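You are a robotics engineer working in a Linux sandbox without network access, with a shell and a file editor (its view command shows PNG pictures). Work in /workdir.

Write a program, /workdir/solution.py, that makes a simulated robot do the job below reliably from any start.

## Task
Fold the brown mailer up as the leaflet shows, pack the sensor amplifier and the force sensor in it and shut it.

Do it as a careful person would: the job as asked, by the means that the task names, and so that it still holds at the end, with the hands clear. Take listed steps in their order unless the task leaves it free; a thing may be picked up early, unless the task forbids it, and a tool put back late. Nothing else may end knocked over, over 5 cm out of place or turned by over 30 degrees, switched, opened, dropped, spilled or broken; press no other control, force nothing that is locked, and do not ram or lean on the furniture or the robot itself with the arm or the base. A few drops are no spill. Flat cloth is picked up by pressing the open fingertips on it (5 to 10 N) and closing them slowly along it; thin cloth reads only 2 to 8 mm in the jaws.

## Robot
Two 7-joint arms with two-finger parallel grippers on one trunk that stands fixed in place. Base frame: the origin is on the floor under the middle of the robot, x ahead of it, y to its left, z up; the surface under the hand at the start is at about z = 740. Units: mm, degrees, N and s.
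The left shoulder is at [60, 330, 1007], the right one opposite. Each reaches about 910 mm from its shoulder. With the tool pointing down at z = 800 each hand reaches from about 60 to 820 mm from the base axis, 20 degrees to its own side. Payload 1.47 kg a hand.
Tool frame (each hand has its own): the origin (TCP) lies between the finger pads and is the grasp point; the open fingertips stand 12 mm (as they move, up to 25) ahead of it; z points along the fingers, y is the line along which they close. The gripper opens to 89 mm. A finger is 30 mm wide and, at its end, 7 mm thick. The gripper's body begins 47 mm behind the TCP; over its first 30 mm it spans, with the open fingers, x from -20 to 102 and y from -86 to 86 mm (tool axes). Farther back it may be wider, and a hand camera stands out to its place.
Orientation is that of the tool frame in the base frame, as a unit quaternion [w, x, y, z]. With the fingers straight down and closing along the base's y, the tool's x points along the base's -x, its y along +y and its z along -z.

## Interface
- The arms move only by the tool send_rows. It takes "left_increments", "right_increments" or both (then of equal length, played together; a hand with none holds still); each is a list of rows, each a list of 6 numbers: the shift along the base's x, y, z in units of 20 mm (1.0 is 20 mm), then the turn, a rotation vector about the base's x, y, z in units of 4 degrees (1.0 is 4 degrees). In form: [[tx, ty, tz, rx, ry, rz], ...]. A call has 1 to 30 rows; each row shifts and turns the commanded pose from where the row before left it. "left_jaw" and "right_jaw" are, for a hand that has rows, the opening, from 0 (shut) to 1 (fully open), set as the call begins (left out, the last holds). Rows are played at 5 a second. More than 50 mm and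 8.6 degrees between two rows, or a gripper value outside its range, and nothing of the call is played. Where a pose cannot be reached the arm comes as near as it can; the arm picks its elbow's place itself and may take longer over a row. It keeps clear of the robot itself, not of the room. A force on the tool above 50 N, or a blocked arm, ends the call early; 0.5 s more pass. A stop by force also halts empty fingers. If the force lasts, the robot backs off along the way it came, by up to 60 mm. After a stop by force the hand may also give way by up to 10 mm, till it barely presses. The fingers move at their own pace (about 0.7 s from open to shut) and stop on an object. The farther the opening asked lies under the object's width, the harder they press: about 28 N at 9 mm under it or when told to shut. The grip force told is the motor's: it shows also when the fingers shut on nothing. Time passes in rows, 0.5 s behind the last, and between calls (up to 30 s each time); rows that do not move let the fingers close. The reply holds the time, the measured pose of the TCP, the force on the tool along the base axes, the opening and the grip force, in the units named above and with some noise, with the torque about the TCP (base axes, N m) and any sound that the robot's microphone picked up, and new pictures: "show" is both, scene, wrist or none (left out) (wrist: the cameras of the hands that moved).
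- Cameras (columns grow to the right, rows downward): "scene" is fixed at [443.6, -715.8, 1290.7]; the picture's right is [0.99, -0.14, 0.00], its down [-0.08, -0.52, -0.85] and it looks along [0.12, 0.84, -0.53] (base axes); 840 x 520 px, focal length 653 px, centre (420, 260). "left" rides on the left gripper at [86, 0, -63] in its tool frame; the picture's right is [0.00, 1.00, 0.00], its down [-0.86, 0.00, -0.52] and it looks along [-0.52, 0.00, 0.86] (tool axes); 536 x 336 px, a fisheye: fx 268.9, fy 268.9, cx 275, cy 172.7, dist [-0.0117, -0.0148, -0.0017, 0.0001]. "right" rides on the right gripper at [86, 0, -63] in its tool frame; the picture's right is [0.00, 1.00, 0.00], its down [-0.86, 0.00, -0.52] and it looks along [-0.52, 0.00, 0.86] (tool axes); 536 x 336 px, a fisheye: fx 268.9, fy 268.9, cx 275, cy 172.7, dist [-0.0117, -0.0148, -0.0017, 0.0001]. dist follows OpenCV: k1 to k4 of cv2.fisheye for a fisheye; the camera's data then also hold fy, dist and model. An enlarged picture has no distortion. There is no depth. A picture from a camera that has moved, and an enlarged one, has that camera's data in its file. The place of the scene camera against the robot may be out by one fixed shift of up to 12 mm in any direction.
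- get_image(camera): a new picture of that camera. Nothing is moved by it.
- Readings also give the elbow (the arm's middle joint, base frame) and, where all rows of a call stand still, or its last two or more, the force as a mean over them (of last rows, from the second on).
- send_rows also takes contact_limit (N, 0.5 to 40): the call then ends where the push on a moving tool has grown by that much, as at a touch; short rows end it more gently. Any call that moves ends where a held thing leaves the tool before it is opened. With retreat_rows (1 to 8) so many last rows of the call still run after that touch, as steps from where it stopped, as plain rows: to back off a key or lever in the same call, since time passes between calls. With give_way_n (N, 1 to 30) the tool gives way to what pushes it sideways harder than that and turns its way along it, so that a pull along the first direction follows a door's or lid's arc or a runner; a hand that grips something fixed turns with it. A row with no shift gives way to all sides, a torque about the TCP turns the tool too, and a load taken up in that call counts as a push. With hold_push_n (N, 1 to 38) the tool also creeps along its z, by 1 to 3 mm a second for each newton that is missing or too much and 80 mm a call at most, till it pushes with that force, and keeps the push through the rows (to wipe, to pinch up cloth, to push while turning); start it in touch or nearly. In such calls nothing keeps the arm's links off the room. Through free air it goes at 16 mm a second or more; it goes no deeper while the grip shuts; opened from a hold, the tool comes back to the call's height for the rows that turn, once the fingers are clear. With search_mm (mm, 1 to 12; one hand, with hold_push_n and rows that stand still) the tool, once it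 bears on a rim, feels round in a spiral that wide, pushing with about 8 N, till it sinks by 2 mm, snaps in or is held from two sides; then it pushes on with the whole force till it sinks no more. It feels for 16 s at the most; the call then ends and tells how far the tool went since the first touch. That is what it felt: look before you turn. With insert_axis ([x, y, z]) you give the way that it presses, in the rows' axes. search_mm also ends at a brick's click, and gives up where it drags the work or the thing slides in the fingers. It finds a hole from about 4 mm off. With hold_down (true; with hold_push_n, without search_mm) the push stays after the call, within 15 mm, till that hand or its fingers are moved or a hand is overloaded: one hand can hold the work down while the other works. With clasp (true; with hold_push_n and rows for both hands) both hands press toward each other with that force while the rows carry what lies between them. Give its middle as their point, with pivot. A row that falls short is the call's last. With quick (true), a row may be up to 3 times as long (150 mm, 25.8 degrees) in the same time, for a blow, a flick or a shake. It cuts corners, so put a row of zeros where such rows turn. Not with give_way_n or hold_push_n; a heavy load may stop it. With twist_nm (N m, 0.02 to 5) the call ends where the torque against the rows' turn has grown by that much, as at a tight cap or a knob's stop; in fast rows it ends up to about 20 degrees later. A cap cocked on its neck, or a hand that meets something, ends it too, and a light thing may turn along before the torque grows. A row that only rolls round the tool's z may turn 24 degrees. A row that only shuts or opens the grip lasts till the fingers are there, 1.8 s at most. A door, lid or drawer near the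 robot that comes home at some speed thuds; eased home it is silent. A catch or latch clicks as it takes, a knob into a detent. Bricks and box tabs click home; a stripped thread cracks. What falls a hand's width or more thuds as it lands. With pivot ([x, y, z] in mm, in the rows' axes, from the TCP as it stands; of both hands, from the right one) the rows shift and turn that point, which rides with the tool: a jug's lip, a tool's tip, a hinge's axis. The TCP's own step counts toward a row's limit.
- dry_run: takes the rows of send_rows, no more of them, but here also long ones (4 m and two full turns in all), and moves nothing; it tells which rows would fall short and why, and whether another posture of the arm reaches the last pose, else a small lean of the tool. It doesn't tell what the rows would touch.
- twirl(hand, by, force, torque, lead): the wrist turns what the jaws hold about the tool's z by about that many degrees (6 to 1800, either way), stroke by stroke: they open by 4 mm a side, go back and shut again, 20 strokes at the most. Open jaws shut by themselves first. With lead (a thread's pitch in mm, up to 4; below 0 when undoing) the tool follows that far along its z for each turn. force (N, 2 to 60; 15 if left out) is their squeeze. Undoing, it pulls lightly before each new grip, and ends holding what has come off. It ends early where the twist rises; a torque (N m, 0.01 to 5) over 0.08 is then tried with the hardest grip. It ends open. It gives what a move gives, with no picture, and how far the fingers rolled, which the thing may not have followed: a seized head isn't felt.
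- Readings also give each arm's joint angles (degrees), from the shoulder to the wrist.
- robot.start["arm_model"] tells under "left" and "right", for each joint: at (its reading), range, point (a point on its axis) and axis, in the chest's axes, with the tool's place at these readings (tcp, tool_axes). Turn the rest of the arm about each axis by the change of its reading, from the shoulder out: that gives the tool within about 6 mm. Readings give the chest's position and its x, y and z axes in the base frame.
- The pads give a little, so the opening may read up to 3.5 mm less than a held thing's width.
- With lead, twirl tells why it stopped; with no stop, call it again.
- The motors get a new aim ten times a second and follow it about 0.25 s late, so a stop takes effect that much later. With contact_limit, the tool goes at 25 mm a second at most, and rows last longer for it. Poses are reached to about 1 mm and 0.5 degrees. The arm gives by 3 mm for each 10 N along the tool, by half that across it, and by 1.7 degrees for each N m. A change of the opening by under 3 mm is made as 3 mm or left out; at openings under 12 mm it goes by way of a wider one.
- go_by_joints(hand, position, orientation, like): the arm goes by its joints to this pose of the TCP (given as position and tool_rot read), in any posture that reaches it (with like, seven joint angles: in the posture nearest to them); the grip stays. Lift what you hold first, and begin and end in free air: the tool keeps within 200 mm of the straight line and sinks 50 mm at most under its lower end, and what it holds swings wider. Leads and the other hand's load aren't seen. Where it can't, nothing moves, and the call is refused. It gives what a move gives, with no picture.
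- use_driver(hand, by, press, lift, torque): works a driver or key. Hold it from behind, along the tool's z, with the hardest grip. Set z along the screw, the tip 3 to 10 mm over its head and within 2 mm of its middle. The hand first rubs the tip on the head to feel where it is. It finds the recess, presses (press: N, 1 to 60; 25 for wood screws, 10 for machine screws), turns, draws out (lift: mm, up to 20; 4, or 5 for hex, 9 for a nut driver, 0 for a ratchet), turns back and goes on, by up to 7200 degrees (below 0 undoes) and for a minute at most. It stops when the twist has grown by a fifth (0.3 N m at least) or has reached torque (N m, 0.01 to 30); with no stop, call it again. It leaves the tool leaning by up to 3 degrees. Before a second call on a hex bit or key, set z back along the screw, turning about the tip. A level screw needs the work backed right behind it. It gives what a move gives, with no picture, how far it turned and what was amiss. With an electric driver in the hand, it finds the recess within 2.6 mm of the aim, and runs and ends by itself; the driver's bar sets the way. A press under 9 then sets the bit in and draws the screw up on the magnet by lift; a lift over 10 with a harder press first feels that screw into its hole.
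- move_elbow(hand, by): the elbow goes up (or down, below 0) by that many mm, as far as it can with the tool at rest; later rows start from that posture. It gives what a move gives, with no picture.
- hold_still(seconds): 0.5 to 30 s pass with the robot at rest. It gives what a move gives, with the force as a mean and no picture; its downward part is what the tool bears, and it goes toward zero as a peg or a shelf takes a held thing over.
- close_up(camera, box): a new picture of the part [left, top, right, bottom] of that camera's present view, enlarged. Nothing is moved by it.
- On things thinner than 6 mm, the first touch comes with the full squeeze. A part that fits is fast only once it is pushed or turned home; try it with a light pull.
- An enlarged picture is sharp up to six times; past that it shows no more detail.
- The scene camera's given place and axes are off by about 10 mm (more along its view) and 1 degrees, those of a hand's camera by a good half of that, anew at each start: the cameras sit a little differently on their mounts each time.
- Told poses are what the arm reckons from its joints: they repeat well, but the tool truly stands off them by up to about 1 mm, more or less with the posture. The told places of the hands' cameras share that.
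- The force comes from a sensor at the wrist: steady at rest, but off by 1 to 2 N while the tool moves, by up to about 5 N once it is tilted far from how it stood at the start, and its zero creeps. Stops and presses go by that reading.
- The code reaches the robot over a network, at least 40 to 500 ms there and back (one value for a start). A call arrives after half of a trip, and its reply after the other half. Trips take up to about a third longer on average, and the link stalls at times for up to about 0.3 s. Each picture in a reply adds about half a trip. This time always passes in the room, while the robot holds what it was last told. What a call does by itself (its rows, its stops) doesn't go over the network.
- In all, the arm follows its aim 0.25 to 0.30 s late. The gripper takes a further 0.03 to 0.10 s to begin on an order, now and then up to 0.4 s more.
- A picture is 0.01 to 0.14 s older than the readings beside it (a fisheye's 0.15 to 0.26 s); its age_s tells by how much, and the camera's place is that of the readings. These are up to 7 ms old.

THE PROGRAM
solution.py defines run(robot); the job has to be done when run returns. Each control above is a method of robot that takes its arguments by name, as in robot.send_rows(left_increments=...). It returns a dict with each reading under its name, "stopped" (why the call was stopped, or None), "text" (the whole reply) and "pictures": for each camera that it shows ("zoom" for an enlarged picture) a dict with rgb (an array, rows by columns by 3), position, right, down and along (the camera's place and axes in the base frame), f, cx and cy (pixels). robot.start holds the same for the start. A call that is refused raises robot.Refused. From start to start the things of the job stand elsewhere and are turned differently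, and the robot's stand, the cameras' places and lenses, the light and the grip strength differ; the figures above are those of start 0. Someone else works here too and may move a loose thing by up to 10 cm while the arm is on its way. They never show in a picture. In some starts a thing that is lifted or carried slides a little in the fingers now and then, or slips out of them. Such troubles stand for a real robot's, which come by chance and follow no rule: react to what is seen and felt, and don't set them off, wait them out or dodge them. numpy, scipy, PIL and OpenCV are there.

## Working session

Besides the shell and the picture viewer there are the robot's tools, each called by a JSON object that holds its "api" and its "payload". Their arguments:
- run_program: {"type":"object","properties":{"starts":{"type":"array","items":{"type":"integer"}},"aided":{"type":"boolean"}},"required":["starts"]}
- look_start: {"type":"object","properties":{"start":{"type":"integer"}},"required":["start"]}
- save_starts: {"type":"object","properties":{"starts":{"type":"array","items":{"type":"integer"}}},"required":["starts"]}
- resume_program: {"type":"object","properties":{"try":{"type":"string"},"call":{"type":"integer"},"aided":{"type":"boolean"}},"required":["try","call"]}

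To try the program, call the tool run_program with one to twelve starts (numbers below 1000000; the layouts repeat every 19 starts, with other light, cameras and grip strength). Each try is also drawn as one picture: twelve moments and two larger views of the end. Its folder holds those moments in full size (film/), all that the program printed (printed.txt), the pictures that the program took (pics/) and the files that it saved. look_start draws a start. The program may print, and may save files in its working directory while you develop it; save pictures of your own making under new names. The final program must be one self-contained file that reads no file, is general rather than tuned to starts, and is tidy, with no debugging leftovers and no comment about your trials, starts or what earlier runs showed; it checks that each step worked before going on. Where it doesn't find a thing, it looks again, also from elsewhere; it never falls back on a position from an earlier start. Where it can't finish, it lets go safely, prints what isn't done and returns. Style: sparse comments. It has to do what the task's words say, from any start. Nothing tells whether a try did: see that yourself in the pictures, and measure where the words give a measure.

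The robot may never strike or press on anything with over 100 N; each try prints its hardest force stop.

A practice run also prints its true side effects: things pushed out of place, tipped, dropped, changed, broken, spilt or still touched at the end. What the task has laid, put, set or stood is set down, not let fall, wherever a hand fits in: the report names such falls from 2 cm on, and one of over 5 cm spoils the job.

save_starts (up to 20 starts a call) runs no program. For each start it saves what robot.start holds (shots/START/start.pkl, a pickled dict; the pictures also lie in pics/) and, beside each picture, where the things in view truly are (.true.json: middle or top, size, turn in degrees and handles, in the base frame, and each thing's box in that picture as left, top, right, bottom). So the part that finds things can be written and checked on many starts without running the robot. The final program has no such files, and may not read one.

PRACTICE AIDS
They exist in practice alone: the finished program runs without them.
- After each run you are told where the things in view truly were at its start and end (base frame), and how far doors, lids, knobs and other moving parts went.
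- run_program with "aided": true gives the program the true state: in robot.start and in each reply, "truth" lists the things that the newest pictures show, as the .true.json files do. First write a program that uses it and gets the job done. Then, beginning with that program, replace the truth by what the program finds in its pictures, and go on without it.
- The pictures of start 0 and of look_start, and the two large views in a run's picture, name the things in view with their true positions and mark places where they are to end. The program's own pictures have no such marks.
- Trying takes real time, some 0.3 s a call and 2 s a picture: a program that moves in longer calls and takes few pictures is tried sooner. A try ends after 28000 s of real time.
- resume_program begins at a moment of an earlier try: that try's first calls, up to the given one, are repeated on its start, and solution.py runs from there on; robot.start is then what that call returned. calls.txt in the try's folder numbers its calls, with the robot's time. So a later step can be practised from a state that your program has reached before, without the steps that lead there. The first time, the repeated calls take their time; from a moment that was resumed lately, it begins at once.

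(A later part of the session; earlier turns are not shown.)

```bash
cd /workdir && ls && wc -l core.py see.py fold.py lid.py pack.py job.py devx.py && cat fold.py
```

```text
core.py
dev.py
devx.py
e1.py
e10.py
e2.py
e3.py
e4.py
e5.py
e6.py
e7.py
e8.py
e9.py
ev.py
ex.sh
fin.sh
fk.py
fold.py
geo.py
gr.py
job.py
lay.py
lid.py
mk.py
mock.py
model.py
mont.py
old
outl.py
pack.py
pics
rect.py
rp.sh
runs
see.py
shots
solution.py
start0
t1.py
t10.py
t11.py
t12.py
t13.py
t14.py
t2.py
t3.py
t4.py
t5.py
t6.py
t7.py
t8.py
t9.py
truth.json
v
vt.py
x1.py
x10.py
x11.py
x12.py
x13.py
x14.py
x15.py
x16.py
x17.py
x2.py
x3.py
x4.py
x5.py
x6.py
x7.py
x8.py
x9.py
xa.py
zm.py
  231 core.py
  333 see.py
  453 fold.py
  137 lid.py
  158 pack.py
  151 job.py
  115 devx.py
 1578 total


FRONT, BACK, WALL = -46.0, 46.2, 57.3
EAR, SIDE_HINGE, OUTER, TOP = 78.3, 80.6, 58.2, 4.8
FRONT_ANGLE = 87


class Box:
    """The mailer's place and folds. Its frame: u toward the lid, v to the left, z up from the table.

    Points and attitudes are given as for the left hand and are mirrored for the right one.
    """

    def __init__(self):
        self.place, self.folds = np.zeros(3), {}

    def to_base(self, point):
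        return about_z(self.place[2]) @ np.array(point, float) + [self.place[0], self.place[1], TABLE]

    def from_base(self, point):
        return about_z(-self.place[2]) @ (np.array(point, float) - [self.place[0], self.place[1], TABLE])

    def direction(self, hand, vector):
        return about_z(self.place[2]) @ np.multiply(vector, [1, SIDE[hand], 1])

    def tool(self, hand, position, rot):
        mirror = np.diag([1.0, SIDE[hand], 1.0])
        return self.to_base(mirror @ position), about_z(self.place[2]) @ mirror @ rot @ mirror

    def pose(self, hand, point, rot, width=0.0, finger=0):
        """Puts the middle of the fingertips at the point, or with finger=+-1 the end of that pad."""
        return self.tool(hand, np.array(point, float) - rot @ [0, finger * width / 2, tip_ahead(width)], rot)

    def touch(self, hand, point, normal, rot, width=0.0):
        """Puts the fingertips against the face that has this point and normal."""
        normal = np.array(normal, float)
        return self.pose(hand, point + normal * tip_reach(rot, -normal, width), rot, width)

    def view(self, hand, target=(0, 40, 20), lean=45, distance=270):
        return self.tool(hand, *view_pose(target, attitude(90, lean, 90), distance))


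def front_point(angle, radius, v, out=0.0):
    return np.array([FRONT - radius * cos(angle) - out * sin(angle), v, CARD / 2 + radius * sin(angle) - out * cos(angle)])


class Worker:
    def __init__(self, arms, eyes, box):
        self.arms, self.eyes, self.box = arms, eyes, box

    def travel(self, goals, jaws=None, height=150):
        """Up to a clear height, across, and down to the goals."""
        paths = {}
        for hand, (position, rot) in goals.items():
            start, start_rot = self.arms.aim[hand]
            level = max(TABLE + height, position[2])
            paths[hand] = [(np.r_[start[:2], max(level, start[2])], start_rot), (np.r_[position[:2], level], rot), (position, rot)]
        return self.arms.move(paths, jaws)

    def hold(self, hand, u, v, rot, force=20):
        goal = self.box.touch(hand, (u, v, CARD), UP, rot)
        self.travel({hand: raised(goal, 14)}, {hand: 0}, 60)
        self.arms.move({hand: raised(goal, 3)}, step=10)
        self.arms.press(hand, force, rows=4)
        # The arm gives sideways as it presses; take that pull off the card.
        eased = self.arms.shifted(hand, self.arms.force(hand) * [0.3, 0.3, 0])
        self.arms.press(hand, force, [eased] * 3, hold_down=True)

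    def locate(self, views, free=()):
        """Takes the mailer's place and its free folds from the pictures, if the model fits them."""
        box, ears = self.box, [name for name in free if name.endswith("ear")]
        free = [name for name in free if name not in ears]
        fits = [fit_mailer(views, box.place, box.folds, free, reaches=(12, 6, 3, 3))]
        if fits[0][2] < 0.72:
            fits.append(fit_mailer(views, search_place(views, box.place, box.folds), box.folds, free))
        place, folds, _ = max(fits, key=lambda fit: fit[2])
        searched = search_folds(views, place, folds, free)
        if any(abs(searched[name] - folds[name]) > 12 for name in free):
            fits.append(fit_mailer(views, place, searched, free))
< truncated lines 233-320 >
...tion(hand, [1, 0, 0])
        start = self.pad_pose(hand, FRONT - WALL - 4, height)
        self.travel({hand: raised(start, 6)}, {hand: 40}, 20)
        arms.move({hand: start}, step=3)
        arms.press(hand, 4, along=inward, rows=9)
        arc = [(WALL * (cos(first) - cos(angle)) + min(1.3, 0.07 * (angle - first)), WALL * (sin(angle) - sin(first))) for angle in angles]
        arms.move({hand: [arms.shifted(hand, along * inward + up * UP) for along, up in arc + list(then)]})
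        arms.wait(1.5)
        DEV.show('up')
        return arms.force(hand) @ inward < -0.9

    def raise_front(self, hand):
        """Swings the front wall of the flat blank upright and pinches it; tells whether that worked."""
        arms, box, other = self.arms, self.box, OTHER[hand]
        expected = box.place
        self.travel({other: box.view(other, (-20, 90, 0))})
        table = self.feel_table(hand)
        self.travel({hand: box.view(hand, (-50, 40, 0))})
        self.hold(other, 25, -25, attitude(180, 35, 30), 28)
        held = self.locate(self.eyes.look([hand])) and np.abs(box.place - expected).max() < 10
        for height in table + np.array([0.3, 0.6, 0, 0.3, 1, -0.4]) if held else ():
            # A small first lift sets the crease, so that the edge stays off the table for the full swing.
            caught = self.catch_front(hand, height, 0, (11, 23))
            arms.move({hand: arms.shifted(hand, box.direction(hand, [-12, 0, 0]))})
            if caught:
                self.catch_front(hand, height + 0.3, 5, (16, 28, 40, 52, 64, 76), [(50, 42)])
                arms.move({hand: box.pose(hand, front_point(85, 32, 40, 1), attitude(90), 26, 1)}, {hand: 26})
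                arms.move({hand: self.pinch_pose(hand)}, {hand: 14})
                arms.grip(hand, 0)
                DEV.show('pinch', [hand])
                if self.has_card(hand):
                    box.folds["front"] = 90
                    break
                arms.move({hand: raised(arms.aim[hand], 40)})
                arms.move({hand: arms.shifted(hand, box.direction(hand, [-45, 0, 0]))})
        arms.let_up(other)
        arms.move({other: [box.pose(other, (40, 90, 50), attitude(180, 30, 60)), box.view(other)]})
        return self.has_card(hand)

    def swing(self, hand, angle=146, v=40):
        """Creases the back wall by swinging the base up over it while the lid is held down."""
        arms, other = self.arms, OTHER[hand]
        if not self.has_card(hand):
            raise Unfinished("the front wall has slipped out of the hand")

        def pose(a):
            lean = np.interp(a, [0, 90, 145], [0, 10, 20])
            span = BACK - FRONT - np.interp(a, [30, 70], [0, 0.7])
            hinge = np.array([BACK - span * cos(a), v, CARD / 2 + span * sin(a)])
            return self.box.pose(hand, hinge + 30 * np.array([sin(lean), 0, cos(lean)]), attitude(90, lean, 0))

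        self.hold(other, 172, 100, attitude(90, 42, 85))
        arms.move({hand: [pose(a) for a in np.linspace(8, angle, 16)]})
        arms.wait(12)
        DEV.show('swing')
        arms.move({hand: [pose(a) for a in np.linspace(angle, 90, 7)[1:]]})
        arms.let_up(other)
        arms.back_off(other, 90)
        arms.move({hand: [pose(a) for a in np.linspace(80, 0, 9)]})
        self.box.folds["back"] = 76

    def crease_front(self, hand, angle=145):
        arms, box, other = self.arms, self.box, OTHER[hand]

        def pose(a, v, radius=47):
            return box.pose(hand, front_point(a, radius, v, 1), attitude(90, np.interp(a, [90, 130], [0, 14]), 180), 20, 1)

        self.hold(other, 15, 125, attitude(90, 45, 90), 25)
        arms.move({hand: pose(90, 40, 30)}, {hand: 20})
        arms.move({hand: [pose(88, 40, 45), pose(88, -20, 45)]}, step=15)
        arms.move({hand: [pose(a, -20) for a in np.linspace(100, angle, 6)]}, step=15)
        arms.wait(12)
        DEV.show('front')
        arms.move({hand: [pose(a, -20) for a in np.linspace(angle, 75, 8)[1:]]}, step=15)
        arms.move({hand: self.side_pinch(hand)}, {hand: 30}, step=15)
        arms.let_up(other)
        box.folds["front"] = FRONT_ANGLE

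    def side_pinch(self, hand):
        return self.box.pose(hand, front_point(FRONT_ANGLE, 36, 38), turn([0, FRONT_ANGLE - 90, 0]) @ attitude(90, 34, 90))

    def carry(self, hand, place):
        """Moves the mailer by the pinched front wall; tells whether the hand still has it."""
        start = self.arms.aim[hand]
        held = self.box.from_base(start[0]), about_z(-self.box.place[2]) @ start[1]
        self.box.place = np.array(place, float)
        end = self.box.to_base(held[0]), about_z(place[2]) @ held[1]
        self.arms.move({hand: [raised(start, 2), raised(end, 2), end]}, step=15)
        return self.has_card(hand)

    def leave_front(self, hand):
        self.arms.grip(hand, 22)
        self.arms.move({hand: [raised(self.arms.aim[hand], 45), self.box.pose(hand, (-46, 160, 110), attitude(90, 30, 90))]})

    def unpinch(self, hand):
        if self.has_card(hand):
            self.leave_front(hand)

    def pinch_front(self, hand):
        """Makes sure that this hand holds the creased front wall, and the other one doesn't."""
        arms = self.arms
        self.unpinch(OTHER[hand])
        if self.has_card(hand):
            return
        for attempt in range(4):
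            if attempt:
                self.leave_front(hand)
                self.measure([hand], ("front", "back", "lid"))
            if np.linalg.norm(arms.aim[hand][0] - self.side_pinch(hand)[0]) > 8:
                self.travel({hand: raised(self.side_pinch(hand), 45)}, {hand: 30}, 100)
                arms.move({hand: self.side_pinch(hand)}, step=20)
            arms.grip(hand, 0)
            if self.has_card(hand):
                self.box.folds["front"] = FRONT_ANGLE
                return
        raise Unfinished("the front wall could not be gripped")

    def fold_ear(self, hand, end, angle=146):
        """Over-folds the front (end=-1) or the back (end=1) ear so that it stays along the side."""

        def pose(a, gap=0.0):
            along, normal = np.array([-end * sin(a), cos(a), 0]), np.array([end * cos(a), sin(a), 0])
            radius = np.interp(a, [0, 30, 60, 90, 145], [33, 31, 27, 30, 34])
            rot = about_z(end * np.interp(a, [0, 45, 145], [-15, 0, 6])) @ attitude(0, 56, 90)
            hinge = np.array([FRONT if end < 0 else BACK + np.interp(a, [90, 145], [1.5, 4]), EAR, np.interp(a, [60, 100], [14, 18])])
            return self.box.touch(hand, hinge + radius * along + (CARD / 2 + gap) * normal, normal, rot)

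        self.pinch_front(OTHER[hand])
        self.travel({hand: self.box.pose(hand, (end * 78, 140, 24), about_z(-15 * end) @ attitude(0, 56, 90))}, {hand: 0}, 24)
        self.arms.move({hand: [pose(0, 12)] + [pose(a) for a in np.linspace(0, angle, 11)]})
        self.arms.wait(3)
        self.arms.move({hand: [pose(a) for a in np.linspace(angle, 70, 5)[1:]] + [self.box.pose(hand, (end * 10, 140, 24), attitude(0, 56, 90))]})
        self.box.folds[hand + (" front ear" if end < 0 else " back ear")] = 83

    def right_back_wall(self, hand):
        """Pushes the back wall upright. While it leans back, its ear keeps the first side wall from going home."""
        path = [self.box.pose(hand, (u, v, 80), attitude(0, 56, 90)) for u, v in ((10, 175), (110, 175), (110, 85), (57, 85))]
        self.arms.move({hand: path[:3]}, {hand: 0})
        self.arms.move({hand: [path[3], path[2]]}, step=10)
        self.arms.move({hand: path[1::-1]})
        self.box.folds["back"] = 82

    def ear_pinch(self, hand, z, width=0, rock=0):
        return self.box.pose(hand, (7 + 15 * sin(rock), EAR, z), attitude(0, 15 + rock, 180), width)

    def hold_ears(self, hand):
        """Pinches the tips of both ears and strokes them down, which holds the front and the back wall upright."""
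        arms = self.arms
        self.unpinch(hand)
        self.travel({hand: self.ear_pinch(hand, 70, 30)}, {hand: 30}, 100)
        arms.move({hand: self.ear_pinch(hand, 26, 30)}, step=15)
        arms.move({hand: self.ear_pinch(hand, 26)}, {hand: 0})
        arms.wait(0.5)
        if self.has_card(hand):
            # Rocking lets the pads slip under a moderate force.
            arms.move({hand: [self.ear_pinch(hand, z, 0, (0, 4, 8, 4)[z % 4]) for z in range(24, 7, -1)]}, step=4, contact_limit=30)
            arms.press(hand, 3, rows=4)
            self.box.folds.update(front=90, back=90)
        DEV.show('ears', [hand])

    def leave_ears(self, hand):
        self.arms.grip(hand, 30)
        self.arms.move({hand: [self.ear_pinch(hand, 75, 30), self.box.pose(hand, (-46, 160, 110), attitude(60, 30, 110))]})

    def fork(self, hand, point, lean, width, finger=-1):
        """The fingers astride a side wall, pitched away from the lid."""
        return self.box.pose(hand, point, turn([0, -10, 0]) @ attitude(0, lean, 90), width, finger)

    def curl_side(self, hand):
        """Gets under the flat side flap and leads its inner half over the ears."""
        arms, box, other = self.arms, self.box, OTHER[hand]
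        steep = attitude(0, 48, 90)

        def chain(outer, inner, radius=36):
            top = np.array([0, SIDE_HINGE + OUTER * cos(outer) + TOP * cos((outer + inner) / 2), OUTER * sin(outer) + TOP * sin((outer + inner) / 2)])
            return top + radius * np.array([0, cos(inner), sin(inner)]), np.array([0, sin(inner), -cos(inner)])

        def lead(outer, inner, lean, width):
            point, normal = chain(outer, inner)
            return self.fork(hand, point + normal + [0, PLATE * abs(normal[1]), 0], lean, width)

        upright = arms.aim[other]
        pivot, tilt = box.to_base([0, -SIDE[hand] * SIDE_HINGE, 0]), turn(box.direction(hand, [12 * SIDE[hand], 0, 0]))
        self.travel({hand: box.pose(hand, (0, 225, 12), steep)}, {hand: 0}, 60)
        arms.move({other: (pivot + tilt @ (upright[0] - pivot), tilt @ upright[1])}, step=15)
        arms.move({hand: box.pose(hand, (0, 180, 12), steep)}, step=20)
        arms.move({other: upright}, step=15)
        arms.move({hand: [box.touch(hand, *chain(outer, 1.8 * outer), steep) for outer in (20, 30, 40, 50)]})
        arms.move({hand: lead(50, 90, 45, 28)}, {hand: 28})
        arms.move({hand: lead(50, 90, 45, 56)}, {hand: 56})
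        arms.move({hand: [lead(62, 112, 42, 56), lead(74, 135, 38, 56), lead(84, 158, 32, 56), self.fork(hand, (0, 38, 61), 25, 56)]}, step=20)

    def lever_side(self, hand, outer):
        """Takes a side wall that has sprung open between the fingers and stands it up again."""

        def pose(a, width=76):
            return self.fork(hand, (0, SIDE_HINGE + 38 * cos(a) + sin(a), 38 * sin(a) - cos(a)), np.interp(a, [45, 86], [45, 25]), width, 1)

        arc = [pose(a) for a in np.linspace(max(25, outer - 18), 86, 5)]
        self.travel({hand: (arc[0][0] - 55 * arc[0][1][:, 2], arc[0][1])}, {hand: 76}, 120)
        self.arms.move({hand: arc}, step=15)
        for width in (67, 58):
            self.arms.move({hand: pose(86, width)}, {hand: width})

    def pinch_side(self, hand, by_ears=False):
        """Squeezes the inner wall against the ears and presses it down with the palm, so that its tab enters the slot."""
        arms = self.arms

        def pinch(u, z, pitch, width=9):
            return self.box.pose(hand, (u, 78, z), turn([0, -pitch, 0]) @ attitude(0), width)

        for v, z, lean, width in ((37, 46, 16, 50), (42, 30, 8, 43), (50, 18, 2, 33), (58, 13, 0, 24)):
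            arms.move({hand: self.fork(hand, (0, v, z), lean, width)}, {hand: width}, step=10)
        arms.move({hand: pinch(0, 14, 10, 6)}, {hand: 0})
        arms.wait(0.5)
        closed = 2.2 * CARD < arms.width(hand) < 6 * CARD
        if closed:
            arms.grip(hand, 9)
            # Only now: the inner wall could not swing in between walls that are held upright.
            if by_ears:
                self.hold_ears(OTHER[hand])
            arms.move({hand: [pinch(10, 21, 18), pinch(27, 20, 33)]}, step=8)
            # A light grip keeps the tab over its slot and still lets the inner wall slide.
            arms.grip(hand, 4)
            for force in (10, 24):
                arms.press(hand, force, rows=6)
            DEV.show('slid', [hand])
            arms.press(hand, 24, rows=2, jaws={hand: 9})
            DEV.show('slid', [hand])
            arms.press(hand, 3, rows=4)
            arms.move({hand: pinch(22, 30, 29, 20)}, {hand: 20})
        else:
            arms.grip(hand, max(20, arms.width(hand) + 5))
        arms.move({hand: [self.fork(hand, (-3, 78.2, 72), 0, 20, 0), self.beside(hand)]})
        if closed and by_ears:
            self.leave_ears(OTHER[hand])

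    def beside(self, hand):
        return self.box.pose(hand, (-30, 130, 100), attitude(30, 15, 135))

    def seat_tab(self, hand):
        """Presses on the inner wall's upper edge with the step on the finger's back till the tab clicks."""
        arms, clicks = self.arms, self.arms.clicks

        def pose(v, z):
            return self.box.pose(hand, (-3, v, z), turn([0, -10, 0]) @ attitude(0, 12, 270))

        self.unpinch(OTHER[hand])
        arms.move({hand: [self.beside(hand), pose(62, 72)]}, {hand: 0})
        arms.move({hand: [pose(62, 55), pose(68, 54)]}, step=8)
        for force in (14, 22, 30, 37):
            arms.press(hand, force, rows=5)
            DEV.show('seat', [hand])
            if arms.clicks > clicks:
                break
        arms.let_up(hand)
        arms.move({hand: [pose(66, 85), self.beside(hand)]})

    def roll_side(self, hand):
        """Rolls the side wall over the ears, until its tab has clicked into the slot."""
        arms, box, clicks = self.arms, self.box, self.arms.clicks
        chain = [hand + " " + name for name in ("outer", "top", "inner")]
        back_is_loose = OTHER[hand] + " outer" not in box.folds

        def advance():
            outer = box.folds.get(chain[0], 0)
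            self.pinch_front(OTHER[hand])
            box.folds.update(dict.fromkeys(chain, 90))
            if outer < 20:
                self.curl_side(hand)
                return self.pinch_side(hand)
            if back_is_loose:
                self.right_back_wall(hand)
            if outer > 78:
                return self.seat_tab(hand)
            self.lever_side(hand, outer)
            self.pinch_side(hand, back_is_loose)

        def seated():
            if arms.clicks > clicks:
                box.folds.update(dict.fromkeys(["front", "back", hand + " front ear", hand + " back ear"], 88.5))
            self.measure([hand], (chain[0], "lid") if arms.clicks > clicks else (*chain, "back", "lid"))
            return arms.clicks > clicks and box.folds[chain[0]] > 78

        self.repeat(advance, seated, "the %s wall's tab would not click in" % hand, 10)
        box.folds.update(dict.fromkeys(chain, 90))
        self.unpinch(OTHER[hand])
```

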